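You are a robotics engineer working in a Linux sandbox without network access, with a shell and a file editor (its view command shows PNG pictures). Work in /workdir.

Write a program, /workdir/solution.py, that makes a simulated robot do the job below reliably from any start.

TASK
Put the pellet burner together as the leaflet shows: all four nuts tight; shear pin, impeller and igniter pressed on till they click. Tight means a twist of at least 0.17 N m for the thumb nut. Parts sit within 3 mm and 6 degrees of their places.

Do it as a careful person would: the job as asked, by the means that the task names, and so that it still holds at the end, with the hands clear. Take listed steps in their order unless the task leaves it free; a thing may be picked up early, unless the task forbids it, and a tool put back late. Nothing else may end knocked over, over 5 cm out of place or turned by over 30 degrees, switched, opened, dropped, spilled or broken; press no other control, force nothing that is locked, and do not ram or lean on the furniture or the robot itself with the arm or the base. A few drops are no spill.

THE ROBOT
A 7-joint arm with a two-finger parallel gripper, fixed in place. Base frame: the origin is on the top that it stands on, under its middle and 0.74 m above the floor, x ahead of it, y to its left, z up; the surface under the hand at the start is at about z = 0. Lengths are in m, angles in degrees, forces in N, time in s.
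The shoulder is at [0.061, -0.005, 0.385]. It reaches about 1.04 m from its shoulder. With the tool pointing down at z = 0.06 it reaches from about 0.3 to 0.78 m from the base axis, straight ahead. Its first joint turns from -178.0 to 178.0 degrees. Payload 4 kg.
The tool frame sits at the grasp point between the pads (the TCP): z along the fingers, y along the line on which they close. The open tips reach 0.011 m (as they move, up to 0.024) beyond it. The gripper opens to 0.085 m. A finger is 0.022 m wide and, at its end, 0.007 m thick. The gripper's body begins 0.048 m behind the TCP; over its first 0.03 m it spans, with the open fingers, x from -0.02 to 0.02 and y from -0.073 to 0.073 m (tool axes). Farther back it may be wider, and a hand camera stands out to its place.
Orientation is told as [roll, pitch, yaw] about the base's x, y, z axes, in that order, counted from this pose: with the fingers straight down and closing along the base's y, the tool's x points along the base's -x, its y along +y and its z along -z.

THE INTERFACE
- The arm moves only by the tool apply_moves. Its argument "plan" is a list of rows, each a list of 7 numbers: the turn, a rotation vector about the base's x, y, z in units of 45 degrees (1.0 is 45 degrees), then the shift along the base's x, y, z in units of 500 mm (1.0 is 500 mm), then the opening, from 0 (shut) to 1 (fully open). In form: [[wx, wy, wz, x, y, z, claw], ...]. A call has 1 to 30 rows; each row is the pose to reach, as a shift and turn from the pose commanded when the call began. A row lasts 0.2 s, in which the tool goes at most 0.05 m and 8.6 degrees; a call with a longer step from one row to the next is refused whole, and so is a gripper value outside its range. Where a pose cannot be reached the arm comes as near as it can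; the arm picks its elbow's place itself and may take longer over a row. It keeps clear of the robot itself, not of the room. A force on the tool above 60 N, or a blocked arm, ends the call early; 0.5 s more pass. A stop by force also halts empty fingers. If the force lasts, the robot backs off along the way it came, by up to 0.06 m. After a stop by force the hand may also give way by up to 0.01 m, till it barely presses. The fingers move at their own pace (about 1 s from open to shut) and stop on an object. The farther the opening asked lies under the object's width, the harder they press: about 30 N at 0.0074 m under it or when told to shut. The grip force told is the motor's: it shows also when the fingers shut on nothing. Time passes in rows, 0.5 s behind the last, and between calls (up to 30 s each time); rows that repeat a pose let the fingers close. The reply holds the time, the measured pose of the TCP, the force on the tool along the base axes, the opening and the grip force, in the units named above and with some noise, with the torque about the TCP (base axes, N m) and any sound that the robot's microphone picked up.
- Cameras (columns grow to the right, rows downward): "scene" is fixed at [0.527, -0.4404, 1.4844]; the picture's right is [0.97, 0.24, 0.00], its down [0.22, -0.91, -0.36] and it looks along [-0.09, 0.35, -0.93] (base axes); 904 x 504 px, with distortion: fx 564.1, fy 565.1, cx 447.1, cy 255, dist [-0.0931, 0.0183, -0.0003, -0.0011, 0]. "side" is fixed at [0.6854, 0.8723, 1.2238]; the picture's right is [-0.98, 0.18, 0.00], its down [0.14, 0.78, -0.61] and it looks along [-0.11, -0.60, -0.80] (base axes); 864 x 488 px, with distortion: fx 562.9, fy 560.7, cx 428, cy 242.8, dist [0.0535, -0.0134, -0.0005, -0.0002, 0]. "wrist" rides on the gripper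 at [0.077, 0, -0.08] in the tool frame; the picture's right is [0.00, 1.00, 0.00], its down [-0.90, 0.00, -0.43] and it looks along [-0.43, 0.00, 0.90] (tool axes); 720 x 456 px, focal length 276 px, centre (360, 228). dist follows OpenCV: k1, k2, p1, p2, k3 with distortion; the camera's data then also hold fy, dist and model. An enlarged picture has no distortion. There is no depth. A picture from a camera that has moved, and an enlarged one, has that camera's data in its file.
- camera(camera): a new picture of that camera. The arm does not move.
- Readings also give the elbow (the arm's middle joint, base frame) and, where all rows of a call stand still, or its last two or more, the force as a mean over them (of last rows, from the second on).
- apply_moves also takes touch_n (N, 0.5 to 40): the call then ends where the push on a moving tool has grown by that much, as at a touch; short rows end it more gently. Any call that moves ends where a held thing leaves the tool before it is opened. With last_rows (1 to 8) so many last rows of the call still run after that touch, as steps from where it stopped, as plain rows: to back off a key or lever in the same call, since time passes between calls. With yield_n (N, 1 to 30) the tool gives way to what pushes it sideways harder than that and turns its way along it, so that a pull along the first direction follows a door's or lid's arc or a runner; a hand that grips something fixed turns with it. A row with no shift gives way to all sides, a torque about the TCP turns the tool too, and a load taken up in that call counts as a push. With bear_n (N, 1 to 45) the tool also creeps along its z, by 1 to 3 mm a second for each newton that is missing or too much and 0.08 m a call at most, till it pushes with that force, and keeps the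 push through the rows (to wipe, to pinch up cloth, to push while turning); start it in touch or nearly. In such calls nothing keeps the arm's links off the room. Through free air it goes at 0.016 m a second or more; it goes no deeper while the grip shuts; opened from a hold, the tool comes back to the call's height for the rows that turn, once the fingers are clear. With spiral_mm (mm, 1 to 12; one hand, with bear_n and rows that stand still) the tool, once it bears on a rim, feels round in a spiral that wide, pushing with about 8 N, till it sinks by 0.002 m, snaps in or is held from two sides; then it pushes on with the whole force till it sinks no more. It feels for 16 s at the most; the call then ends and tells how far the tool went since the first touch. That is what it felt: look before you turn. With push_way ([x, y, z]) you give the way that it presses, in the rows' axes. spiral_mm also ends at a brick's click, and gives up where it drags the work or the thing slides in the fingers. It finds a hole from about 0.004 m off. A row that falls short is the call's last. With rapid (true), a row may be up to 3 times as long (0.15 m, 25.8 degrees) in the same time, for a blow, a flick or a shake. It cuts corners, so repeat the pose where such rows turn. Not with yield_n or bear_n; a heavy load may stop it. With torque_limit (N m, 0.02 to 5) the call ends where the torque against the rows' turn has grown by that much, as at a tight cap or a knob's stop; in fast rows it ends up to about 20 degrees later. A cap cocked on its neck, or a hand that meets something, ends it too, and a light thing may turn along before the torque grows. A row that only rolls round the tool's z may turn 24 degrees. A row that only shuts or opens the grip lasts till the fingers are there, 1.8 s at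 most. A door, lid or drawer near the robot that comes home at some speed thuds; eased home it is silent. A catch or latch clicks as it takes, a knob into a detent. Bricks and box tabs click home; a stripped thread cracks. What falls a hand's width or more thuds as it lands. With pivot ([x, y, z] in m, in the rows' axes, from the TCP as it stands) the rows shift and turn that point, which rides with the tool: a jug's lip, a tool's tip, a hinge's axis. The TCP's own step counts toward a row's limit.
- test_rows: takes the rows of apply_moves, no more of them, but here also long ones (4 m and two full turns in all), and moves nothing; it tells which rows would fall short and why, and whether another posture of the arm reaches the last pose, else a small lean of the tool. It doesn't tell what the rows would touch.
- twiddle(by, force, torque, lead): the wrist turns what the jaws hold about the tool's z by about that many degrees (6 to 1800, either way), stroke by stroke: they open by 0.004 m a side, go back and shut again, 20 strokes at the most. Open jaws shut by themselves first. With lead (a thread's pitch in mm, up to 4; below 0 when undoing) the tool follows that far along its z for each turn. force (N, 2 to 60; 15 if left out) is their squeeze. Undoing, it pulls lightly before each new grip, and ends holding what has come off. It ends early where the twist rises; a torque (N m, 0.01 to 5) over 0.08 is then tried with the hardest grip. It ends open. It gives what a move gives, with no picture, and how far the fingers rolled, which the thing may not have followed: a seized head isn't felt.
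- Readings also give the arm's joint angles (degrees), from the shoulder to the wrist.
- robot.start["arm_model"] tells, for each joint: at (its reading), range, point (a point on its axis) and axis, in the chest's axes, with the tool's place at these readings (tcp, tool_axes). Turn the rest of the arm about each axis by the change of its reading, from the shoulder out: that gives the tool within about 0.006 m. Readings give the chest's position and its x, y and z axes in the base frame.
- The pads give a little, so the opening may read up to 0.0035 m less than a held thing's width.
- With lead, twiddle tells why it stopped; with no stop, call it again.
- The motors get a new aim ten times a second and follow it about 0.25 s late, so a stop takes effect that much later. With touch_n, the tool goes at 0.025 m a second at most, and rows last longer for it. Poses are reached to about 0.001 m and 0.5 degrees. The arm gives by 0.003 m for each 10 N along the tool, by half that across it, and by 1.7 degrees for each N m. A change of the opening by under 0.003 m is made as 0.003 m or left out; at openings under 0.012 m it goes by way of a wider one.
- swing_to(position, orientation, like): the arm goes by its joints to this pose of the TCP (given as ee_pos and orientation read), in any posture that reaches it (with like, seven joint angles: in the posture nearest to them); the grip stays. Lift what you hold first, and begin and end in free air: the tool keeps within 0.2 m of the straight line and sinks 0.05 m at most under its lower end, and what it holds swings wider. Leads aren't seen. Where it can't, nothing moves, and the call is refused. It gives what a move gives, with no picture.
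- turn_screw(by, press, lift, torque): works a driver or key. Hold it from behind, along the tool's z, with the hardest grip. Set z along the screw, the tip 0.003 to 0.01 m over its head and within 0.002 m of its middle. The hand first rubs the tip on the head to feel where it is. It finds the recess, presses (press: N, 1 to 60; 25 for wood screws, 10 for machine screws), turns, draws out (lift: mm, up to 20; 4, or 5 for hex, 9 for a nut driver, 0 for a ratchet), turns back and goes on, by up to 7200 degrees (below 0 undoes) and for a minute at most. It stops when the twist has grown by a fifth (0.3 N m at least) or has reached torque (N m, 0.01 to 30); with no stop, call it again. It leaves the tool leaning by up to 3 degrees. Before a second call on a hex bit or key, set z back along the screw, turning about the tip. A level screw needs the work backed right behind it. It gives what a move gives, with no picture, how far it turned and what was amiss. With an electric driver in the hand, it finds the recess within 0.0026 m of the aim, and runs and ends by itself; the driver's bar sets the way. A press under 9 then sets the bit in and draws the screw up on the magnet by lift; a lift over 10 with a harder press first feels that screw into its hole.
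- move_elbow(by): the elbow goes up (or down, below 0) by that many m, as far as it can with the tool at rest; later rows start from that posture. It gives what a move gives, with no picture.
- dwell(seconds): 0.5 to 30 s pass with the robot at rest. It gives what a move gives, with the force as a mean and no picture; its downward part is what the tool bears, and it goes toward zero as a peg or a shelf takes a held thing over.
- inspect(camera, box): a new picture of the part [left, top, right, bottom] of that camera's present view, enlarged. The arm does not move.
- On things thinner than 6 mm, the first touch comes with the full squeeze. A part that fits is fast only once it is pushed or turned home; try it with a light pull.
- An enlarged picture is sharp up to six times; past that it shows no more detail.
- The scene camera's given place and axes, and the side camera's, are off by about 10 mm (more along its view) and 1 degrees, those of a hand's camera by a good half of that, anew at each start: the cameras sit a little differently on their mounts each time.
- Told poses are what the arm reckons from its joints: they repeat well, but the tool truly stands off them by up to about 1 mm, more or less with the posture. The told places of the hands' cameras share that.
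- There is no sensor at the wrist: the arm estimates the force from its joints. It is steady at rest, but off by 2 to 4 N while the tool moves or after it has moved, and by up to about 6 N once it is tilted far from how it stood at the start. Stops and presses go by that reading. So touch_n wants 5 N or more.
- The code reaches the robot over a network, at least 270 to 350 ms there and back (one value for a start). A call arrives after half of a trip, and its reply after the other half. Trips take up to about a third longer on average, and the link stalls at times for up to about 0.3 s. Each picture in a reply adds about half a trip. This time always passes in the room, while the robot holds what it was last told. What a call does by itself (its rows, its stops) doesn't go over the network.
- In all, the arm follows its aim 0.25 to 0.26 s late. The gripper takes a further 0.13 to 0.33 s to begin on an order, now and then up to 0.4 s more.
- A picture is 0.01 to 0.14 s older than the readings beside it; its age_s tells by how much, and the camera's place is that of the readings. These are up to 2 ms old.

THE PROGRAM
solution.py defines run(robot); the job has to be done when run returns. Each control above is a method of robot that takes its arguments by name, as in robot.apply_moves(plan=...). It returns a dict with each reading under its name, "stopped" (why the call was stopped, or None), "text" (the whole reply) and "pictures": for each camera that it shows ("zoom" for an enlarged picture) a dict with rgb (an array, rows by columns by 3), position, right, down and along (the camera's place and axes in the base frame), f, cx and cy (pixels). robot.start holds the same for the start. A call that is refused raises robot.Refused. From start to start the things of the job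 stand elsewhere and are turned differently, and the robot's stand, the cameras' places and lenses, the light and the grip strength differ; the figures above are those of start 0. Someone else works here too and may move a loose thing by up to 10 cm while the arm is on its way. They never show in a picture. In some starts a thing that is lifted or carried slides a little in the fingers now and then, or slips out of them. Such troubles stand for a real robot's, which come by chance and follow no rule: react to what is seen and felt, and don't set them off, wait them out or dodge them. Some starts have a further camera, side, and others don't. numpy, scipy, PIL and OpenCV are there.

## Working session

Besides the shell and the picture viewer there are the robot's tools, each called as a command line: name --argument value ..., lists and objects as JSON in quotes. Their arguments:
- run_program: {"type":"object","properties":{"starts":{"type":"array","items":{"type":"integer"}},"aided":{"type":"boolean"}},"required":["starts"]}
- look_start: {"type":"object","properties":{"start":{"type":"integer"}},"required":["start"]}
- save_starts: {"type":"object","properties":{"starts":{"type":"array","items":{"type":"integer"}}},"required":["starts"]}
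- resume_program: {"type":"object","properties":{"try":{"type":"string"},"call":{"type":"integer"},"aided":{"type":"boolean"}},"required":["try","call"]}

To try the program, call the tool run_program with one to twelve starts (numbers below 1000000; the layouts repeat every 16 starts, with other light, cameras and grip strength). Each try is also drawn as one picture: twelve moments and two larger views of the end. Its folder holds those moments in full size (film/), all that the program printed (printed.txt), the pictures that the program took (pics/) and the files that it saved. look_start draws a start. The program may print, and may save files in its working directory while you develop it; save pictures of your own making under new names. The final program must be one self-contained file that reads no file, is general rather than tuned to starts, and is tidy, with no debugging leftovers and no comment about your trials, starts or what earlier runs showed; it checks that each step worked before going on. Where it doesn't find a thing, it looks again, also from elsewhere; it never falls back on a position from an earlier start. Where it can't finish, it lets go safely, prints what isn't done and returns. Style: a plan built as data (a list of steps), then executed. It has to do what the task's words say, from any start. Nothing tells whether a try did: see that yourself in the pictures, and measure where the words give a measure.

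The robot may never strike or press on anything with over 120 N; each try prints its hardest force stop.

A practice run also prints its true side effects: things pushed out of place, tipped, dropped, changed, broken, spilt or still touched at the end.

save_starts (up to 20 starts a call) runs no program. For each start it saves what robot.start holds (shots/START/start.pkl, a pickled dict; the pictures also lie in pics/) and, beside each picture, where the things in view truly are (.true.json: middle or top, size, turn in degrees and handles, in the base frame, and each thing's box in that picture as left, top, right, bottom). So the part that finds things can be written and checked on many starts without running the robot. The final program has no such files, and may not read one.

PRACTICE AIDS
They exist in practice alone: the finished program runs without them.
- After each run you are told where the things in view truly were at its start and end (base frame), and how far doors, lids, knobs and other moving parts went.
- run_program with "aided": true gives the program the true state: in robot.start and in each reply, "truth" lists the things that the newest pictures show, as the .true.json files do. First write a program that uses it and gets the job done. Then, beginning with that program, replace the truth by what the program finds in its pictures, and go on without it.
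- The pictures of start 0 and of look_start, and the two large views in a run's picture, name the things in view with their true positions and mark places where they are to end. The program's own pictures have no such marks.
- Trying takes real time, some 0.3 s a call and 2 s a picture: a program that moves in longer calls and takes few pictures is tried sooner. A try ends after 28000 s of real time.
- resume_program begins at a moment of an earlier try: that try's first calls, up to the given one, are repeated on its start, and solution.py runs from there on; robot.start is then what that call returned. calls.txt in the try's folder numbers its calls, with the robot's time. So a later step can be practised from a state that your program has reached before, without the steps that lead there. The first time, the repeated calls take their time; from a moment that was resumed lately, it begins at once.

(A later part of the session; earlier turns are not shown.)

```bash
cd /workdir; sed -n '/survey/,$p' runs/017_start2/log.txt | cut -c1-230 | head -100
```

```text
[52 117s] survey stations 5 nut:1.06 nut:1.04 nut:1.03 stand:0.99 igniter:1.00 pin:1.00 spreader:0.99 cover:0.96 rest:0.96 funnel:0.95 motor:0.93 guard:0.90 pot:0.90 nut:0.88 impeller:0.84 fan:1.19 auger:1.20 bearing:1.17 cpu 34
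[52 117s] FIT fan snap 52
[52 117s] choose == fan hold (2.7 -0.0 28.8 | [  0. -12.] 180.0) w 60 cost 1.0 open 74 
[53 126s]    . swing_to   p [155.  272.4 117.5] F [-1.  1.  1.] Mz 0.25 w 85.2 g 0 q [ 64  37  -1 126 -11  28 -18]  
[54 127s]    . apply_moves 1  p [155.9 272.5  87.3] F [-2.  0. -1.] Mz 0.12 w 85.2 g 0 q [ 63  42  -2 126 -12  22 -16]  
[55 128s]    . apply_moves 1  p [155.2 273.6  87.7] F [-1.  2. -0.] Mz 0.21 w 74.5 g 0 q [ 63  42  -2 126 -12  22 -16]  mean force: [-1.58, 2.05, -0.4]
[56 128s] refit fan 1.09 (142.5 263.1 -0.4 | [-0.2  0.3] 37.0) d[-0.2  -0.08  0.11] r[-0.49  0.11  0.07] vs-truth [-0.52 -1.83 -0.77] yaw -0 tilt 0 
[57 130s]    . apply_moves 1  p [153.  271.2  72.1] F [-0.  0.  0.] Mz 0.16 w 74.5 g 0 q [ 63  44  -2 127 -12  20 -16]  
[58 132s]    . apply_moves 9 {'touch_n': 6.0} p [144.9 266.   28.8] F [-1.  2.  0.] Mz 0.15 w 74.5 g 0 q [ 63  52  -4 128 -13  12 -16]  
[59 134s]    . apply_moves 1  p [144.9 265.6  28.3] F [-1.  2. -0.] Mz 0.10 w 0.0 g 26 q [ 62  52  -4 127 -13  12 -16]  mean force: [-0.9, 1.82, -0.38]
[60 136s]    . apply_moves 1  p [145.  265.5  28.2] F [-1.  2. -0.] Mz 0.10 w 74.5 g 0 q [ 62  52  -4 127 -13  12 -16]  mean force: [-0.91, 1.76, -0.5]
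[61 138s]    . apply_moves 2  p [155.6 274.2  88.1] F [-1.  1. -2.] Mz 0.15 w 74.5 g 0 q [ 63  42  -2 126 -12  23 -17]  
[61 138s] PRINT fan: the fingers did not close on the fan
[61 138s] FIT fan snap 61
[61 138s] choose == fan hold (2.7 -0.0 28.8 | [  0. -12.] 180.0) w 60 cost 1.0 open 74 
[62 140s]    . apply_moves 1  p [155.3 273.7  87.6] F [-1.  1. -2.] Mz 0.14 w 74.5 g 0 q [ 63  42  -2 126 -12  24 -17]  
[63 141s]    . apply_moves 1  p [155.3 273.7  87.6] F [-1.  1. -2.] Mz 0.14 w 74.5 g 0 q [ 63  42  -2 126 -12  24 -17]  mean force: [-0.98, 0.77, -1.96]
[64 141s] refit fan 0.05 (142.5 263.1 -0.4 | [-0.2  0.3] 37.0) d[0. 0. 0.] r[0. 0. 0.] vs-truth [ 8.48 77.17 -0.77] yaw 7 tilt 0 
[65 142s]    . apply_moves 1  p [155.  272.6 121.7] F [-1.  1. -1.] Mz 0.04 w 74.5 g 0 q [ 64  36  -1 126 -11  29 -18]  
[66 145s]    . swing_to   p [150.1 287.6 256.8] F [-1.  2. -0.] Mz 0.07 w 74.5 g 0 q [ 68   6  -5 135   1  27  -1]  
[67 146s]    . apply_moves 1  p [150.2 287.6 256.5] F [-0.  2. -1.] Mz 0.06 w 74.5 g 0 q [ 68   6  -5 135   1  27  -1]  
[71 146s] refit cover 1.01 (107.1 363.2 -0.5 | [-0.3 -0.5] 56.5) d[ 0.01  0.28 -0.54] r[ 0.16  0.09 -0.09] vs-truth [-0.14 -1.88 -1.08] yaw -0 tilt 0 
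[71 146s] refit guard 0.89 (-3.7 297.8 0.3 | [0.4 0.7] 54.5) d[ 0.32  0.3  -0.25] r[ 0.01 -0.29  0.06] vs-truth [-0.7  -2.18 -0.34] yaw 0 tilt 0 
[71 146s] refit impeller 0.89 (312.5 270.4 0.3 | [-0.3  0.1] 20.6) d[ 0.43 -0.09 -0.6 ] r[-0.23  0.25 -0.22] vs-truth [-0.53 -2.53  0.31] yaw -0 tilt 0 
[71 146s] refit bearing 0.94 (35.9 233.3 0.1 | [-0.  -0.3] 11.4) d[-0.6  -0.43  0.02] r[ 0.08 -0.32 -0.19] vs-truth [-1.15 -1.67 -0.11] yaw -1 tilt 0 
[71 146s] look_round [142.48 263.17  12.23] 
[71 146s] PRINT fan: the fan was not where it had been
[71 146s] FIT fan snap 71
[71 146s] choose == fan hold (-4.0 2.0 -2.7 | [-162.3    4.    58.7] 5.0) w 60 cost 4.4 open 78 
[72 153s]    . swing_to   p [168.6 212.1 158. ] F [-0.  0. -1.] Mz 0.23 w 74.5 g 0 q [ 51  46   0 110 -10  64 -16]  
[73 154s]    . apply_moves 2  p [167.7 212.7 108.5] F [-2.  0.  1.] Mz 0.35 w 74.5 g 0 q [ 51  52   0 110 -10  58 -15]  
[74 155s]    . apply_moves 1  p [167.3 212.6  72.6] F [-1. -0.  1.] Mz 0.24 w 74.5 g 0 q [ 51  57  -1 109 -10  54 -14]  
[75 157s]    . apply_moves 1  p [167.4 212.5  73. ] F [-1. -0.  0.] Mz 0.20 w 78.4 g 0 q [ 51  57  -1 109 -10  54 -14]  mean force: [-1.13, -0.51, 0.04]
[76 157s] refit fan 1.24 (133.8 185.1 25.0 | [-180.    -0.    -0.3] -149.5) d[0.28 2.   1.53] r[0.2  0.11 0.13] vs-truth [-0.23 -0.88 -0.59] yaw 0 tilt 0 
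[77 158s]    . apply_moves 1  p [160.8 208.2  63.2] F [-1.  1.  0.] Mz 0.30 w 78.4 g 0 q [ 51  58  -1 110 -10  52 -14]  
[78 161s]    . apply_moves 10 {'touch_n': 6.0} p [136.4 189.7  28.1] F [-0.  1.  0.] Mz 0.30 w 78.4 g 0 q [ 51  63  -2 114 -12  43 -13]  
[79 163s]    . apply_moves 1  p [136.2 189.4  28.2] F [-0.  0. -0.] Mz 0.33 w 61.5 g 32 q [ 51  63  -2 114 -12  43 -13]  mean force: [-0.35, 0.4, 0.03]
[80 169s]    . apply_moves 23 {'touch_n': 16.0} p [166.8 241.7  81. ] F [-1.  1. -1.] Mz 0.10 w 61.5 g 32 q [ 52  57  -2 105 -11  58 -16]  
[81 169s] gauge d[ 0.    1.35 -0.57] r[ 3.79 -0.32 -3.9 ] m [0.73 0.94] vs-truth [-0.04 -1.07  0.57] yaw 1 tilt 0 
[82 173s]    . apply_moves 11 {'touch_n': 16.0} p [166.7 241.5 134.3] F [-1. -0. -3.] Mz 0.21 w 61.5 g 32 q [ 52  50  -2 106 -10  64 -18]  
[83 175s]    . apply_moves 1  p [166.3 241.3 168.8] F [-1.  0. -2.] Mz 0.25 w 61.5 g 32 q [ 52  45  -2 106 -10  68 -19]  
[83 175s] REFUSED swing_to it found no way there; nothing moved
[84 180s]    . apply_moves 20  p [ 63.8 449.8 165.6] F [ 0. -0. -2.] Mz 0.37 w 61.5 g 33 q [ 45  73 -54  73  12  79  93]  
[85 181s]    . apply_moves 3  p [ 41.4 472.6 168.9] F [ 0. -0. -2.] Mz 0.24 w 61.5 g 32 q [ 47  78 -60  69  16  82 111]  
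[86 183s]    . apply_moves 2  p [ 42.6 473.4  93.5] F [-0.  1.  0.] Mz 0.39 w 61.5 g 33 q [ 48  84 -57  66  19  78 115]  
[87 184s]    . apply_moves 1  p [ 42.1 473.9  59.6] F [-2.  1.  0.] Mz 0.38 w 61.5 g 32 q [ 49  88 -56  65  20  76 116]  
[88 187s]    . apply_moves 10 {'touch_n': 6.0} p [ 41.7 473.3  34.2] F [ 0.  1. -1.] Mz 0.35 w 61.5 g 33 q [ 49  90 -55  63  21  76 118] STOP stopped in row 10: touch
[88 187s] sink by 28.0 -> -29.6 off [-327.04  404.17] 
[89 188s]    . apply_moves 1  p [ 41.7 473.4  34.2] F [ 0.  1. -1.] Mz 0.21 w 70.4 g 0 q [ 49  90 -55  63  21  76 118]  mean force: [0.14, 0.64, -0.7]
[90 190s]    . apply_moves 4  p [ 76.5 488.9  66.4] F [-1.  0. -1.] Mz 0.30 w 70.4 g 0 q [ 49  88 -56  57  20  84 119]  
[91 190s] refit fan 1.26 (38.4 472.6 29.7 | [ 87.4  55.5 -87. ] -35.7) d[ 0.02 -0.24 -0.72] r[-0.47 -0.01 -0.6 ] vs-truth [ 0.37 -1.54 -0.33] yaw 24 tilt 90 
[91 190s] lay_aside  
[91 190s] choose == fan hold (-10.8 0.0 14.1 | [137.9  -0.  115.7] 180.0) w 60 cost 3.7 open 74 cpu 2
[91 190s] PRINT fan: there is no free way
[91 190s] FIT fan snap 91
[91 190s] choose == fan hold (-10.8 0.0 14.1 | [137.9  -0.  115.7] 180.0) w 60 cost 3.7 open 74 
[91 190s] PRINT fan: there is no free way
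[91 190s] FIT fan snap 91
[91 190s] choose == fan hold (-10.8 0.0 14.1 | [137.9  -0.  115.7] 180.0) w 60 cost 3.7 open 74 cpu 2
[91 190s] PRINT fan: there is no free way
[91 190s] FIT fan snap 91
[91 190s] choose == fan hold (-10.8 0.0 14.1 | [137.9  -0.  115.7] 180.0) w 60 cost 3.7 open 74 cpu 2
[91 190s] PRINT fan: there is no free way
[91 190s] FIT fan snap 91
[91 190s] choose == fan hold (-10.8 0.0 14.1 | [137.9  -0.  115.7] 180.0) w 60 cost 3.7 open 74 
[91 190s] PRINT fan: there is no free way
[91 190s] FIT fan snap 91
[91 190s] choose == fan hold (-10.8 0.0 14.1 | [137.9  -0.  115.7] 180.0) w 60 cost 3.7 open 74 
[91 190s] PRINT fan: there is no free way
[91 190s] FIT fan snap 91
[91 190s] choose == fan hold (-10.8 0.0 14.1 | [137.9  -0.  115.7] 180.0) w 60 cost 3.7 open 74 
[91 190s] PRINT fan: there is no free way
[91 190s] FIT fan snap 91
[91 190s] choose == fan hold (-10.8 0.0 14.1 | [137.9  -0.  115.7] 180.0) w 60 cost 3.7 open 74 
[91 190s] PRINT fan: there is no free way
[91 190s] FIT fan snap 91
[91 190s] choose == fan hold (-10.8 0.0 14.1 | [137.9  -0.  115.7] 180.0) w 60 cost 3.7 open 74 
[91 190s] PRINT fan: there is no free way
[91 190s] FIT fan snap 91
[91 190s] choose == fan hold (-10.8 0.0 14.1 | [137.9  -0.  115.7] 180.0) w 60 cost 3.7 open 74 
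[91 190s] PRINT fan: there is no free way
[91 190s] FIT fan snap 91
[91 190s] choose == fan hold (-10.8 0.0 14.1 | [137.9  -0.  115.7] 180.0) w 60 cost 3.7 open 74 
[91 190s] PRINT fan: there is no free way
[91 190s] FIT fan snap 91
[91 190s] choose == fan hold (-10.8 0.0 14.1 | [137.9  -0.  115.7] 180.0) w 60 cost 3.7 open 74 
[91 190s] PRINT fan: there is no free way
[91 190s] PRINT Stopped, as the fan could not be fitted. Not fitted: fan, pot, guard, nut, nut, nut, nut, bearing, motor, auger, pin, impeller, cover, igniter, spreader, funnel.
[92 223s]    . apply_moves 6  p [ 76.5 489.  300.7] F [-1.  0. -2.] Mz 0.40 w 70.4 g 0 q [ 47  68 -62  57  10  98 108]  
[92 223s] END rss 376 cpu 74
```

```bash
cd /workdir; grep -l crack runs/0*/log.txt; awk '/^\[(22[0-9]|23[0-9]|24[0-9]) /' runs/017_start9/log.txt | cut -c1-200; echo ...; awk '/^\[(29[0-9]|30[0-9]|31[0-9]) /' runs/017_start9/log.txt | cut -c1-200
```

```text
[220 439s]    . apply_moves 30 {'torque_limit': 0.27} p [333.2 -34.9 129.8] F [1. 2. 0.] Mz 0.05 w 23.1 g 30 q [ 42  58  79 140 -75  59  39]  
[221 442s]    . apply_moves 8 {'torque_limit': 0.27} p [333.5 -34.8 129.7] F [2. 0. 0.] Mz 0.23 w 23.1 g 30 q [ 43  60  82 140 -75  62   8]  
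[222 444s]    . apply_moves 1  p [332.3 -36.2 129.7] F [-0. -1. -1.] Mz 0.19 w 33.2 g 0 q [ 42  60  82 140 -75  62   9]  mean force: [0.39, -0.85, -0.69]
[223 448s]    . apply_moves 19  p [332.1 -35.8 128.1] F [ 1. -1.  0.] Mz 0.40 w 33.2 g 0 q [ 36  47  66 140 -73  44 154]  
[224 450s]    . apply_moves 1  p [333.1 -36.6 128.4] F [ 2. -1. -0.] Mz 0.42 w 24.9 g 31 q [ 36  47  66 140 -73  44 154]  mean force: [1.36, -0.87, -0.14]
[225 457s]    . apply_moves 30 {'torque_limit': 0.27} p [332.6 -34.9 128.2] F [ 1.  0. -2.] Mz 0.27 w 24.9 g 31 q [ 42  58  79 140 -75  59  40]  
[226 459s]    . apply_moves 8 {'torque_limit': 0.27} p [333.  -34.9 128.2] F [ 4.  4. -1.] Mz 0.15 w 24.9 g 31 q [ 42  60  81 140 -76  62  10]  
[227 461s]    . apply_moves 1  p [333.  -34.9 128.2] F [ 0. -0. -1.] Mz 0.14 w 33.7 g 0 q [ 42  60  81 140 -76  62  10]  mean force: [0.49, -0.23, -0.65]
[228 466s]    . apply_moves 19  p [332.4 -36.  128.7] F [ 0. -1. -0.] Mz 0.02 w 33.7 g 0 q [ 36  47  66 140 -73  44 154]  
[229 467s]    . apply_moves 1  p [332.8 -36.2 128.8] F [ 2. -1. -0.] Mz 0.06 w 24.9 g 31 q [ 36  47  66 140 -73  44 154]  mean force: [1.06, -1.19, -0.22]
[230 471s]    . apply_moves 30 {'torque_limit': 0.27} p [332.6 -35.9 128.8] F [ 0. -1.  0.] Mz 0.22 w 24.9 g 30 q [ 38  49  69 140 -74  48 127] STOP stopped in row 8: the torque grew by the amount ask
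[231 472s]    . apply_moves 1  p [332.5 -35.9 128.7] F [ 0. -1.  0.] Mz 0.25 w 33.7 g 0 q [ 38  49  69 140 -74  48 127]  mean force: [0.04, -0.81, 0.07]
[232 474s]    . apply_moves 4  p [332.9 -35.5 128.3] F [ 0. -1. -0.] Mz 0.20 w 33.7 g 0 q [ 36  47  65 140 -73  44 153]  
[233 475s]    . apply_moves 1  p [333.3 -35.6 128.4] F [ 2. -1. -0.] Mz 0.25 w 24.4 g 31 q [ 36  47  65 140 -73  44 153]  mean force: [0.9, -0.87, -0.18]
[234 483s]    . apply_moves 30 {'torque_limit': 0.27} p [333.2 -35.1 128.1] F [ 0. -1. -0.] Mz 0.37 w 24.4 g 31 q [ 42  57  78 140 -75  58  40]  
[235 485s]    . apply_moves 8 {'torque_limit': 0.27} p [333.3 -36.3 128. ] F [ 2. -1. -1.] Mz 0.17 w 23.1 g 31 q [ 42  60  81 140 -76  62   9]  
[236 486s]    . apply_moves 1  p [332.6 -35.6 128.1] F [-0. -0. -1.] Mz 0.17 w 33.2 g 0 q [ 42  60  81 140 -76  62   9]  mean force: [0.43, -0.59, -1.3]
[237 491s]    . apply_moves 19  p [332.6 -35.7 129.1] F [ 0.  0. -1.] Mz 0.04 w 33.2 g 0 q [ 36  46  65 140 -73  44 154]  
[238 493s]    . apply_moves 1  p [333.2 -35.9 128.4] F [ 1. -2. -1.] Mz 0.13 w 24.9 g 31 q [ 36  47  65 140 -73  44 154]  mean force: [0.75, -1.59, -1.08]
[239 499s]    . apply_moves 30 {'torque_limit': 0.27} p [332.9 -35.5 128.4] F [ 0. -0. -0.] Mz 0.21 w 23.1 g 31 q [ 40  53  74 140 -74  53  81] STOP stopped in row 21: the torque grew by the amount as
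[240 500s]    . apply_moves 1  p [332.9 -35.5 128.4] F [ 0. -0. -0.] Mz 0.26 w 33.2 g 0 q [ 40  53  74 140 -74  53  81]  mean force: [0.18, -0.55, -0.18]
[241 503s]    . apply_moves 10  p [332.8 -35.5 128.3] F [ 1. -1. -0.] Mz 0.19 w 33.2 g 0 q [ 36  47  65 140 -72  44 153]  
[242 505s]    . apply_moves 1  p [333.3 -35.7 128.4] F [ 2. -2. -0.] Mz 0.18 w 24.4 g 30 q [ 36  47  65 140 -73  44 153]  mean force: [1.03, -1.17, -0.17]
[243 506s]    . apply_moves 30 {'torque_limit': 0.27} p [333.2 -35.8 128.4] F [-0. -2. -0.] Mz 0.25 w 24.4 g 31 q [ 37  47  66 140 -73  44 145] STOP stopped in row 3: the torque grew by the amount ask
[244 508s]    . apply_moves 1  p [333.2 -35.7 128.3] F [-1. -2. -0.] Mz 0.29 w 33.7 g 0 q [ 37  47  66 140 -73  44 145]  mean force: [-0.85, -1.88, -0.31]
[245 509s]    . apply_moves 1  p [333.8 -35.9 153.5] F [ 1. -1. -1.] Mz 0.19 w 33.7 g 0 q [ 40  43  70 139 -65  45 139]  
[245 509s] screw_down vs-truth [-0.87 -1.29  0.84] yaw 0 tilt 0 
[246 510s]    . apply_moves 1  p [332.5 -35.1 128.7] F [-0. -2.  0.] Mz 0.14 w 33.7 g 0 q [ 37  47  65 140 -72  44 145]  
[247 511s]    . apply_moves 1  p [333.3 -35.5 128.6] F [-0. -2. -0.] Mz 0.21 w 24.4 g 30 q [ 36  47  65 140 -72  44 145]  mean force: [-0.12, -1.83, 0.07]
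[248 513s]    . apply_moves 3  p [333.3 -35.5 128.6] F [ 0. -2.  0.] Mz 0.28 w 24.4 g 30 q [ 37  47  65 140 -72  44 144]  mean force: [-0.1, -2.2, 0.18]
[249 514s]    . apply_moves 3  p [333.3 -35.5 128.6] F [ 0. -2.  0.] Mz 0.31 w 24.4 g 31 q [ 37  47  65 140 -72  44 144]  mean force: [0.21, -2.26, 0.17]
...
[290 581s]    . apply_moves 5 {'touch_n': 6.0} p [382.2 -84.3 134.1] F [ 0. -3. -1.] Mz 0.17 w 35.2 g 0 q [-16  33  -1 128   0  20  75]  
[291 583s]    . apply_moves 1  p [382.5 -84.4 134.4] F [ 1. -3. -0.] Mz 0.17 w 24.9 g 31 q [-16  32  -1 128   0  20  75]  mean force: [0.29, -3.21, -0.6]
[292 586s]    . apply_moves 7 {'torque_limit': 0.27} p [382.5 -84.4 134.2] F [-2. -2. -1.] Mz 0.20 w 24.9 g 31 q [ 22  42  53 129 -60  39 -14]  
[293 588s]    . apply_moves 1  p [382.6 -84.4 134.2] F [-1. -1. -1.] Mz 0.19 w 34.1 g 0 q [ 22  42  53 129 -60  39 -14]  mean force: [-1.26, -1.41, -1.17]
[294 592s]    . apply_moves 19  p [382.6 -84.8 133.6] F [ 0. -1. -2.] Mz 0.09 w 34.1 g 0 q [ -4  33  14 128 -21  21  96]  
[295 594s]    . apply_moves 1  p [382.4 -84.6 133.6] F [ 0. -1. -0.] Mz 0.15 w 23.1 g 30 q [ -5  33  14 128 -21  21  96]  mean force: [0.12, -0.61, -0.73]
[296 598s]    . apply_moves 7 {'torque_limit': 0.27} p [382.3 -84.1 133.5] F [ 1.  1. -0.] Mz 0.34 w 23.1 g 30 q [ 28  48  64 129 -66  48  -8]  
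[297 599s]    . apply_moves 1  p [381.7 -84.7 133.5] F [ 1. -0. -1.] Mz 0.28 w 33.2 g 0 q [ 28  49  64 129 -65  48  -8]  mean force: [0.71, 0.1, -0.52]
[298 604s]    . apply_moves 19  p [382.2 -84.8 133.5] F [-0. -1. -0.] Mz 0.25 w 33.2 g 0 q [  6  35  29 128 -40  26 115]  
[299 606s]    . apply_moves 1  p [382.  -84.9 133.4] F [-1. -1.  0.] Mz 0.27 w 24.9 g 31 q [  6  35  29 128 -40  26 115]  mean force: [-0.52, -0.85, -0.02]
[300 609s]    . apply_moves 7 {'torque_limit': 0.27} p [382.4 -83.7 133.6] F [-0.  1. -1.] Mz 0.31 w 24.4 g 30 q [ 34  62  81 130 -73  67   0]  
[301 610s]    . apply_moves 1  p [381.8 -84.5 133.5] F [-0.  0. -1.] Mz 0.45 w 33.2 g 0 q [ 34  63  81 129 -72  67  -1]  mean force: [-0.01, 0.53, -1.31]
[302 615s]    . apply_moves 19  p [382.3 -84.9 132.3] F [ 0. -1.  1.] Mz 0.14 w 33.7 g 0 q [ 26  47  61 129 -64  45 140]  
[303 616s]    . apply_moves 1  p [382.4 -84.6 132.5] F [ 1. -1. -1.] Mz 0.12 w 24.9 g 31 q [ 26  47  61 129 -64  45 140]  mean force: [0.54, -1.07, -0.63]
[304 621s]    . apply_moves 7 {'torque_limit': 0.27} p [382.4 -84.4 132.2] F [ 0.  1. -2.] Mz 0.30 w 24.9 g 31 q [ 34  64  82 130 -74  68   0]  
[305 623s]    . apply_moves 1  p [381.8 -85.3 132.1] F [-1. -0. -2.] Mz 0.30 w 34.1 g 0 q [ 34  64  82 130 -74  68   1]  mean force: [-0.46, 0.35, -1.78]
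[306 627s]    . apply_moves 19  p [381.6 -84.2 132.4] F [-0. -2. -0.] Mz 0.13 w 34.1 g 0 q [ 27  48  63 129 -65  46 142]  
[307 629s]    . apply_moves 1  p [382.1 -85.  132.6] F [ 0. -2. -0.] Mz 0.13 w 23.1 g 31 q [ 27  48  63 129 -65  47 142]  mean force: [-0.12, -1.52, -0.47]
[308 634s]    . apply_moves 7 {'torque_limit': 0.27} p [382.3 -83.8 132.2] F [ 2.  0. -1.] Mz 0.05 w 23.1 g 31 q [ 34  65  83 129 -74  69   1]  
[309 635s]    . apply_moves 1  p [381.6 -84.8 132. ] F [-1. -1. -1.] Mz 0.09 w 33.2 g 0 q [ 34  65  83 129 -74  69   1]  mean force: [0.15, -0.48, -0.79]
[310 640s]    . apply_moves 19  p [381.9 -84.7 132.1] F [-1. -1. -0.] Mz 0.13 w 33.2 g 0 q [ 28  49  65 129 -66  48 143]  
[311 641s]    . apply_moves 1  p [382.1 -84.9 132.3] F [-1. -1. -0.] Mz 0.09 w 24.9 g 31 q [ 28  49  65 129 -66  48 143]  mean force: [-0.87, -0.63, -0.48]
[312 646s]    . apply_moves 7 {'torque_limit': 0.27} p [382.2 -84.  132.1] F [ 0. -1. -1.] Mz 0.40 w 24.9 g 31 q [ 35  66  84 130 -74  70   1] STOP stopped in row 7: the torque grew by the amount aske
[313 647s]    . apply_moves 1  p [382.2 -84.  132. ] F [-0. -1. -1.] Mz 0.42 w 33.7 g 0 q [ 35  66  84 130 -74  70   1]  mean force: [-0.32, -1.2, -0.85]
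[314 652s]    . apply_moves 19  p [382.  -84.7 130.9] F [ 0. -0. -0.] Mz -0.01 w 33.7 g 0 q [ 29  51  66 129 -68  50 144]  
[315 653s]    . apply_moves 1  p [382.2 -84.8 131. ] F [ 1. -1. -0.] Mz -0.01 w 24.9 g 31 q [ 29  51  66 129 -68  50 144]  mean force: [0.81, -0.41, -0.34]
[316 654s]    . apply_moves 7 {'torque_limit': 0.27} p [382.1 -84.7 131. ] F [ 0. -1. -0.] Mz 0.36 w 24.9 g 31 q [ 30  53  69 129 -69  53 136] STOP stopped in row 2: the torque grew by the amount aske
[317 656s]    . apply_moves 1  p [382.1 -84.7 130.9] F [-0. -0. -0.] Mz 0.36 w 33.7 g 0 q [ 30  53  69 129 -69  53 136]  mean force: [-0.18, -0.46, -0.28]
[318 657s]    . apply_moves 1  p [382.  -84.6 156.7] F [-1. -1. -1.] Mz 0.15 w 33.7 g 0 q [ 32  50  73 128 -63  55 133]  
[319 657s] check sits nut 0.96 (4.8 85.4 35.6 | [ 0.  -0.3] 158.9) d[ 0.   -0.22  2.58] r[ 0.24 -0.08 -0.  ] vs-truth [-0.63 -1.33  0.67] yaw -0 tilt 0 
[319 657s] screw_down vs-truth [-0.63 -1.33  0.67] yaw -0 tilt 0 
[319 657s] FIT nut snap 319
[319 657s] choose == nut hold (2.3 -6.3 36.0 | [ -0. -20.] 110.0) w 25 cost 1.7 open 39 cpu 10
```

```bash
cd /workdir; grep -h "twiddle" runs/0*/log.txt | cut -c1-330 | head -40; ls runs | tr '\n' ' '
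```

```text
[121 285s]    . twiddle  {'by': 1800, 'force': 15, 'torque': 0.25, 'lead': 1.0} p [493.4  22.2 132.5] F [-1. -1.  3.] w 36.5 g 0 q [  36   50   53  109  -54   50 -164]  mean force: [-1.03, -0.83, 3.49] | fingers rolled: 930.0 | strokes: 6
[122 358s]    . twiddle  {'by': 1800, 'force': 15, 'torque': 0.25, 'lead': 1.0} p [493.2  22.  130.5] F [-0. -1.  1.] w 35.2 g 0 q [  35   50   52  110  -55   50 -162]  mean force: [-0.43, -0.48, 0.76] | fingers rolled: 900.0 | strokes: 6
[123 420s]    . twiddle  {'by': 1800, 'force': 15, 'torque': 0.25, 'lead': 1.0} p [493.3  21.7 130.2] F [ 0. -0. -1.] w 35.2 g 0 q [ 11  40  13 109 -18  34 -38] STOP the twist at the wrist rose to the torque asked for mean force: [-0.05, -0.51, -1.3] | fingers rolled: 553.0 | strokes: 6 | stopped: the twist at the wrist rose to 
[143 512s]    . twiddle  {'by': 1800, 'force': 15, 'torque': 0.25, 'lead': 1.0} p [493.6 -47.4 133.9] F [1. 1. 0.] w 36.5 g 0 q [  28   50   54  110  -55   50 -163]  mean force: [0.91, 0.73, 0.1] | fingers rolled: 940.0 | strokes: 6
[144 585s]    . twiddle  {'by': 1800, 'force': 15, 'torque': 0.25, 'lead': 1.0} p [493.4 -47.  132.2] F [0. 0. 1.] w 35.2 g 0 q [  29   51   55  110  -56   50 -163]  mean force: [0.27, -0.04, 0.74] | fingers rolled: 900.0 | strokes: 6
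[145 639s]    . twiddle  {'by': 1800, 'force': 15, 'torque': 0.25, 'lead': 1.0} p [493.2 -46.7 131.7] F [0. 0. 2.] w 35.5 g 0 q [  28   49   52  111  -54   46 -148] STOP the twist at the wrist rose to the torque asked for mean force: [0.58, 0.15, 1.53] | fingers rolled: 514.0 | strokes: 5 | stopped: the twist at the wrist rose t
[166 735s]    . twiddle  {'by': 1800, 'force': 15, 'torque': 0.25, 'lead': 1.0} p [388.9 -94.6 104. ] F [-1.  0.  2.] w 35.2 g 0 q [  19   48   52  128  -68   39 -161]  mean force: [-0.72, -0.01, 1.72] | fingers rolled: 950.0 | strokes: 6
[167 807s]    . twiddle  {'by': 1800, 'force': 15, 'torque': 0.25, 'lead': 1.0} p [389.5 -95.  101.6] F [-0. -0.  2.] w 35.2 g 0 q [  20   49   52  128  -68   40 -162]  mean force: [-0.61, -0.19, 1.94] | fingers rolled: 900.0 | strokes: 6
[168 870s]    . twiddle  {'by': 1800, 'force': 15, 'torque': 0.25, 'lead': 1.0} p [388.9 -94.9 100.5] F [-1. -2.  1.] w 35.2 g 0 q [ -3  39  18 127 -36  19 -40] STOP the twist at the wrist rose to the torque asked for mean force: [-1.0, -2.24, 0.66] | fingers rolled: 553.0 | strokes: 6 | stopped: the twist at the wrist rose to t
[121 299s]    . twiddle  {'by': 1800, 'force': 15, 'torque': 0.25, 'lead': 1.0} p [334.8 -36.  133.1] F [-1.  1. -1.] w 35.3 g 0 q [  32   42   58  138  -66   39 -161]  mean force: [-1.37, 0.25, -1.34] | fingers rolled: 960.0 | strokes: 6
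[122 359s]    . twiddle  {'by': 1800, 'force': 15, 'torque': 0.25, 'lead': 1.0} p [334.1 -37.  132.7] F [-0.  0. -1.] w 35.3 g 0 q [  31   42   57  138  -66   38 -160]  mean force: [-0.21, 0.94, -0.72] | fingers rolled: 720.0 | strokes: 5
[123 419s]    . twiddle  {'by': 1800, 'force': 15, 'torque': 0.25, 'lead': 1.0} p [334.9 -36.4 132.4] F [-1.  2. -0.] w 35.3 g 0 q [  31   42   57  138  -66   38 -161]  mean force: [-0.63, 1.79, -0.6] | fingers rolled: 720.0 | strokes: 5
[124 441s]    . twiddle  {'by': 1800, 'force': 15, 'torque': 0.25, 'lead': 1.0} p [334.8 -36.1 132.4] F [-1. -1. -1.] w 35.3 g 0 q [  4  31  17 137 -33  17 -38] STOP the twist at the wrist rose to the torque asked for mean force: [-1.04, -0.7, -1.01] | fingers rolled: 12.0 | strokes: 2 | stopped: the twist at the wrist rose to t
[144 534s]    . twiddle  {'by': 1800, 'force': 15, 'torque': 0.25, 'lead': 1.0} p [383.3 -84.9 133.7] F [-0. -1. -1.] w 35.3 g 0 q [  24   45   57  129  -63   42 -156]  mean force: [-0.21, -0.91, -0.77] | fingers rolled: 940.0 | strokes: 6
[145 607s]    . twiddle  {'by': 1800, 'force': 15, 'torque': 0.25, 'lead': 1.0} p [383.1 -84.7 131.7] F [ 0. -0. -0.] w 35.3 g 0 q [  25   46   59  129  -64   43 -166]  mean force: [0.23, -0.26, -0.46] | fingers rolled: 910.0 | strokes: 6
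[146 670s]    . twiddle  {'by': 1800, 'force': 15, 'torque': 0.25, 'lead': 1.0} p [383.1 -84.4 130.2] F [-1.  1. -0.] w 35.3 g 0 q [ -1  34  19 129 -30  20 -38] STOP the twist at the wrist rose to the torque asked for mean force: [-1.16, 0.94, -0.13] | fingers rolled: 543.0 | strokes: 6 | stopped: the twist at the wrist rose to 
[166 766s]    . twiddle  {'by': 1800, 'force': 15, 'torque': 0.25, 'lead': 1.0} p [ 342.7 -192.3  103.6] F [-1.  1. -1.] w 35.3 g 0 q [   2   49   54  128  -70   41 -157]  mean force: [-0.88, 0.94, -0.82] | fingers rolled: 950.0 | strokes: 6
[167 838s]    . twiddle  {'by': 1800, 'force': 15, 'torque': 0.25, 'lead': 1.0} p [ 342.5 -191.3  101.5] F [ 0.  1. -2.] w 35.3 g 0 q [   3   49   53  128  -70   40 -158]  mean force: [0.06, 1.38, -1.88] | fingers rolled: 900.0 | strokes: 6
[168 901s]    . twiddle  {'by': 1800, 'force': 15, 'torque': 0.25, 'lead': 1.0} p [ 342.8 -192.2   99.9] F [ 0.  0. -1.] w 35.3 g 0 q [-20  40  20 128 -41  19 -32] STOP the twist at the wrist rose to the torque asked for mean force: [0.24, 0.02, -1.23] | fingers rolled: 553.0 | strokes: 6 | stopped: the twist at the wrist rose t
[188 993s]    . twiddle  {'by': 1800, 'force': 15, 'torque': 0.25, 'lead': 1.0} p [ 221.2 -195.4  115.1] F [-1.  2.  0.] w 0.0 g 34 q [ -14   44   52  136  -59   38 -112] STOP the grip shut on nothing mean force: [-0.82, 1.99, 0.31] | fingers rolled: 741.0 | strokes: 5 | stopped: the grip shut on nothing
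[132 322s]    . twiddle  {'by': 1800, 'force': 15, 'torque': 0.25, 'lead': 1.0} p [331.4  68.6 133.6] F [-1.  1.  1.] w 35.2 g 0 q [  50   39   53  138  -66   35 -159]  mean force: [-0.96, 1.23, 1.33] | fingers rolled: 950.0 | strokes: 6
[133 395s]    . twiddle  {'by': 1800, 'force': 15, 'torque': 0.25, 'lead': 1.0} p [331.7  68.5 132.4] F [-2.  2.  2.] w 35.2 g 0 q [  49   39   52  138  -66   34 -160]  mean force: [-1.92, 1.42, 1.73] | fingers rolled: 900.0 | strokes: 6
[134 457s]    . twiddle  {'by': 1800, 'force': 15, 'torque': 0.25, 'lead': 1.0} p [330.8  68.9 132.1] F [-1.  2. -0.] w 35.2 g 0 q [ 22  30  12 138 -31  15 -41] STOP the twist at the wrist rose to the torque asked for mean force: [-1.06, 2.07, -0.43] | fingers rolled: 553.0 | strokes: 6 | stopped: the twist at the wrist rose to 
[152 546s]    . twiddle  {'by': 1800, 'force': 15, 'torque': 0.25, 'lead': 1.0} p [400.3  69.  133.7] F [-2.  2.  1.] w 35.2 g 0 q [  49   45   56  126  -60   43 -166]  mean force: [-1.99, 1.6, 1.1] | fingers rolled: 950.0 | strokes: 6
[153 619s]    . twiddle  {'by': 1800, 'force': 15, 'torque': 0.25, 'lead': 1.0} p [400.7  68.7 132.9] F [-2.  3.  2.] w 35.2 g 0 q [  49   44   55  127  -60   41 -166]  mean force: [-2.21, 3.01, 1.99] | fingers rolled: 900.0 | strokes: 6
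[154 681s]    . twiddle  {'by': 1800, 'force': 15, 'torque': 0.25, 'lead': 1.0} p [400.2  68.5 131.5] F [-2.  3.  1.] w 35.2 g 0 q [ 24  34  17 126 -24  22 -47] STOP the twist at the wrist rose to the torque asked for mean force: [-2.31, 2.62, 1.17] | fingers rolled: 553.0 | strokes: 6 | stopped: the twist at the wrist rose to t
[145 326s]    . twiddle  {'by': 1800, 'force': 15, 'torque': 0.3, 'lead': 1.0} p [493.9  20.7 130.9] F [-0.  1.  0.] w 37.1 g 0 q [  36   50   52  111  -55   48 -160]  mean force: [-0.38, 1.63, 0.57] | fingers rolled: 930.0 | strokes: 6
[146 386s]    . twiddle  {'by': 1800, 'force': 15, 'torque': 0.3, 'lead': 1.0} p [493.3  22.2 129.9] F [-1. -1.  1.] w 36.5 g 0 q [  37   50   53  111  -55   48 -160]  mean force: [-0.85, -0.66, 0.81] | fingers rolled: 720.0 | strokes: 5
[147 447s]    . twiddle  {'by': 1800, 'force': 15, 'torque': 0.3, 'lead': 1.0} p [493.3  22.  129.9] F [0. 1. 0.] w 35.2 g 0 q [  28   44   38  111  -43   39 -106] STOP mean force: [0.28, 1.46, -0.02] | fingers rolled: 516.0 | strokes: 6 | stopped: the twist at the wrist rose to the torque asked for
[176 553s]    . twiddle  {'by': 1800, 'force': 15, 'torque': 0.3, 'lead': 1.0} p [493.6 -47.9 130.8] F [0. 2. 2.] w 35.2 g 0 q [  27   50   53  110  -55   50 -159]  mean force: [0.24, 2.21, 2.29] | fingers rolled: 930.0 | strokes: 6
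[177 625s]    . twiddle  {'by': 1800, 'force': 15, 'torque': 0.3, 'lead': 1.0} p [493.5 -47.5 129.2] F [0. 0. 2.] w 35.2 g 0 q [  27   50   53  110  -55   49 -160]  mean force: [0.02, 0.08, 2.37] | fingers rolled: 900.0 | strokes: 6
[178 666s]    . twiddle  {'by': 1800, 'force': 15, 'torque': 0.3, 'lead': 1.0} p [493.4 -47.1 128.2] F [ 1. -1.  2.] w 35.2 g 0 q [  22   46   42  110  -47   42 -119] STOP mean force: [1.32, -1.25, 2.27] | fingers rolled: 335.0 | strokes: 4 | stopped: the twist at the wrist rose to the torque asked for
[205 773s]    . twiddle  {'by': 1800, 'force': 15, 'torque': 0.3, 'lead': 1.0} p [389.1 -93.9  99.7] F [ 1. -1.  2.] w 35.2 g 0 q [  19   50   52  128  -68   40 -163]  mean force: [0.94, -1.07, 1.78] | fingers rolled: 950.0 | strokes: 6
[206 846s]    . twiddle  {'by': 1800, 'force': 15, 'torque': 0.3, 'lead': 1.0} p [389.2 -94.6  98. ] F [ 0. -0.  2.] w 35.2 g 0 q [  19   50   52  128  -69   40 -162]  mean force: [0.09, -0.33, 2.33] | fingers rolled: 900.0 | strokes: 6
[207 886s]    . twiddle  {'by': 1800, 'force': 15, 'torque': 0.3, 'lead': 1.0} p [388.4 -94.6  97.7] F [-0.  3.  3.] w 35.2 g 0 q [  11   44   39  127  -61   30 -105] STOP mean force: [-0.05, 2.68, 2.86] | fingers rolled: 335.0 | strokes: 4 | stopped: the twist at the wrist rose to the torque asked for
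[236 1009s]    . twiddle  {'by': 1800, 'force': 15, 'torque': 0.3, 'lead': 1.0} p [301.8  -8.5 100.5] F [-1. -1.  2.] w 37.1 g 0 q [   3   36    8  145  -99    5 -139]  mean force: [-1.43, -0.51, 1.63] | fingers rolled: 960.0 | strokes: 6
[237 1071s]    . twiddle  {'by': 1800, 'force': 15, 'torque': 0.3, 'lead': 1.0} p [301.4  -8.7 100. ] F [ 0. -2.  1.] w 35.5 g 0 q [  -5   36   -2  145 -174    1 -176]  mean force: [0.03, -0.99, 1.28] | fingers rolled: 289.0 | strokes: 8
[238 1130s]    . twiddle  {'by': 1800, 'force': 15, 'torque': 0.3, 'lead': 1.0} p [302.2  -9.6 100.1] F [1. 0. 3.] w 34.9 g 0 q [  -5   36   -2  145 -176    2 -175]  mean force: [1.16, 1.68, 3.11] | fingers rolled: 298.0 | strokes: 7
[239 1197s]    . twiddle  {'by': 1800, 'force': 15, 'torque': 0.3, 'lead': 1.0} p [301.1  -6.8  99. ] F [-1. -0.  0.] w 38.1 g 0 q [  -4   37   -1  145 -176    1 -167]  mean force: [0.05, -0.59, 0.57] | fingers rolled: 403.0 | strokes: 7
[240 1259s]    . twiddle  {'by': 1800, 'force': 15, 'torque': 0.3, 'lead': 1.0} p [301.6  -8.4  98.5] F [-2.  0.  0.] w 37.1 g 0 q [  -2   37    2  145 -133    2 -133] STOP mean force: [-1.3, 0.07, 0.05] | fingers rolled: 246.0 | strokes: 7 | stopped: the twist at the wrist rose to the torque asked for
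002_start0 003_start1 004_start1 005_start1 006_start0 006_start1 006_start2 006_start3 007_start10 007_start11 007_start12 007_start13 007_start14 007_start15 007_start4 007_start5 007_start6 007_start7 007_start8 007_start9 008_start1 009_start0 009_start1 009_start2 009_start3 010_start0 010_start1 010_start2 011_start0 011_start1 011_start10 011_start4 011_start6 011_start8 012_start0 012_start1 012_start2 012_start4 012_start6 012_start8 013_start0 013_start2 013_start4 013_start6 013_start8 013_start9 014_start0 014_start3 014_start5 014_start8 015_start0 016_start1 016_start10 016_start3 016_start4 016_start5 016_start8 017_start0 017_start10 017_start2 017_start3 017_start5 017_start6 017_start8 017_start9 
```

```bash
cd /workdir; ls; wc -l src/*; ls dev; ls runs | tail -20
```

```text
__pycache__
dev
pics
runs
shots
solution.py
src
start0
    85 src/a_head.py
   122 src/b_shapes.py
   177 src/c_parts.py
    98 src/c_z.py
   268 src/d_vision.py
    74 src/d_w_search.py
   202 src/e_arm.py
   309 src/f_bench.py
   118 src/g_hand.py
   257 src/h_scout.py
   398 src/i_fitter.py
    92 src/j_plan.py
  2200 total
base.py
build.sh
cal.pkl
cal.py
ch1.pkl
ch1.py
ch2.pkl
ch2.py
ch3.pkl
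ch3.py
det.pkl
det.py
det2.py
ed.sh
geo.py
joint.py
kin.py
lg.sh
lib.py
mont.py
obst.py
ortho.py
parts.pkl
parts1.py
parts2.py
parts3.py
parts4.py
parts5.py
plan.py
refit_test.py
shapefit.py
sub.py
t.py
z_log.py
z_mix.py
z_nonuts.py
z_short.py
z_small.py
z_survey.py
z_torque.py
z_which.py
013_start9
014_start0
014_start3
014_start5
014_start8
015_start0
016_start1
016_start10
016_start3
016_start4
016_start5
016_start8
017_start0
017_start10
017_start2
017_start3
017_start5
017_start6
017_start8
017_start9
```

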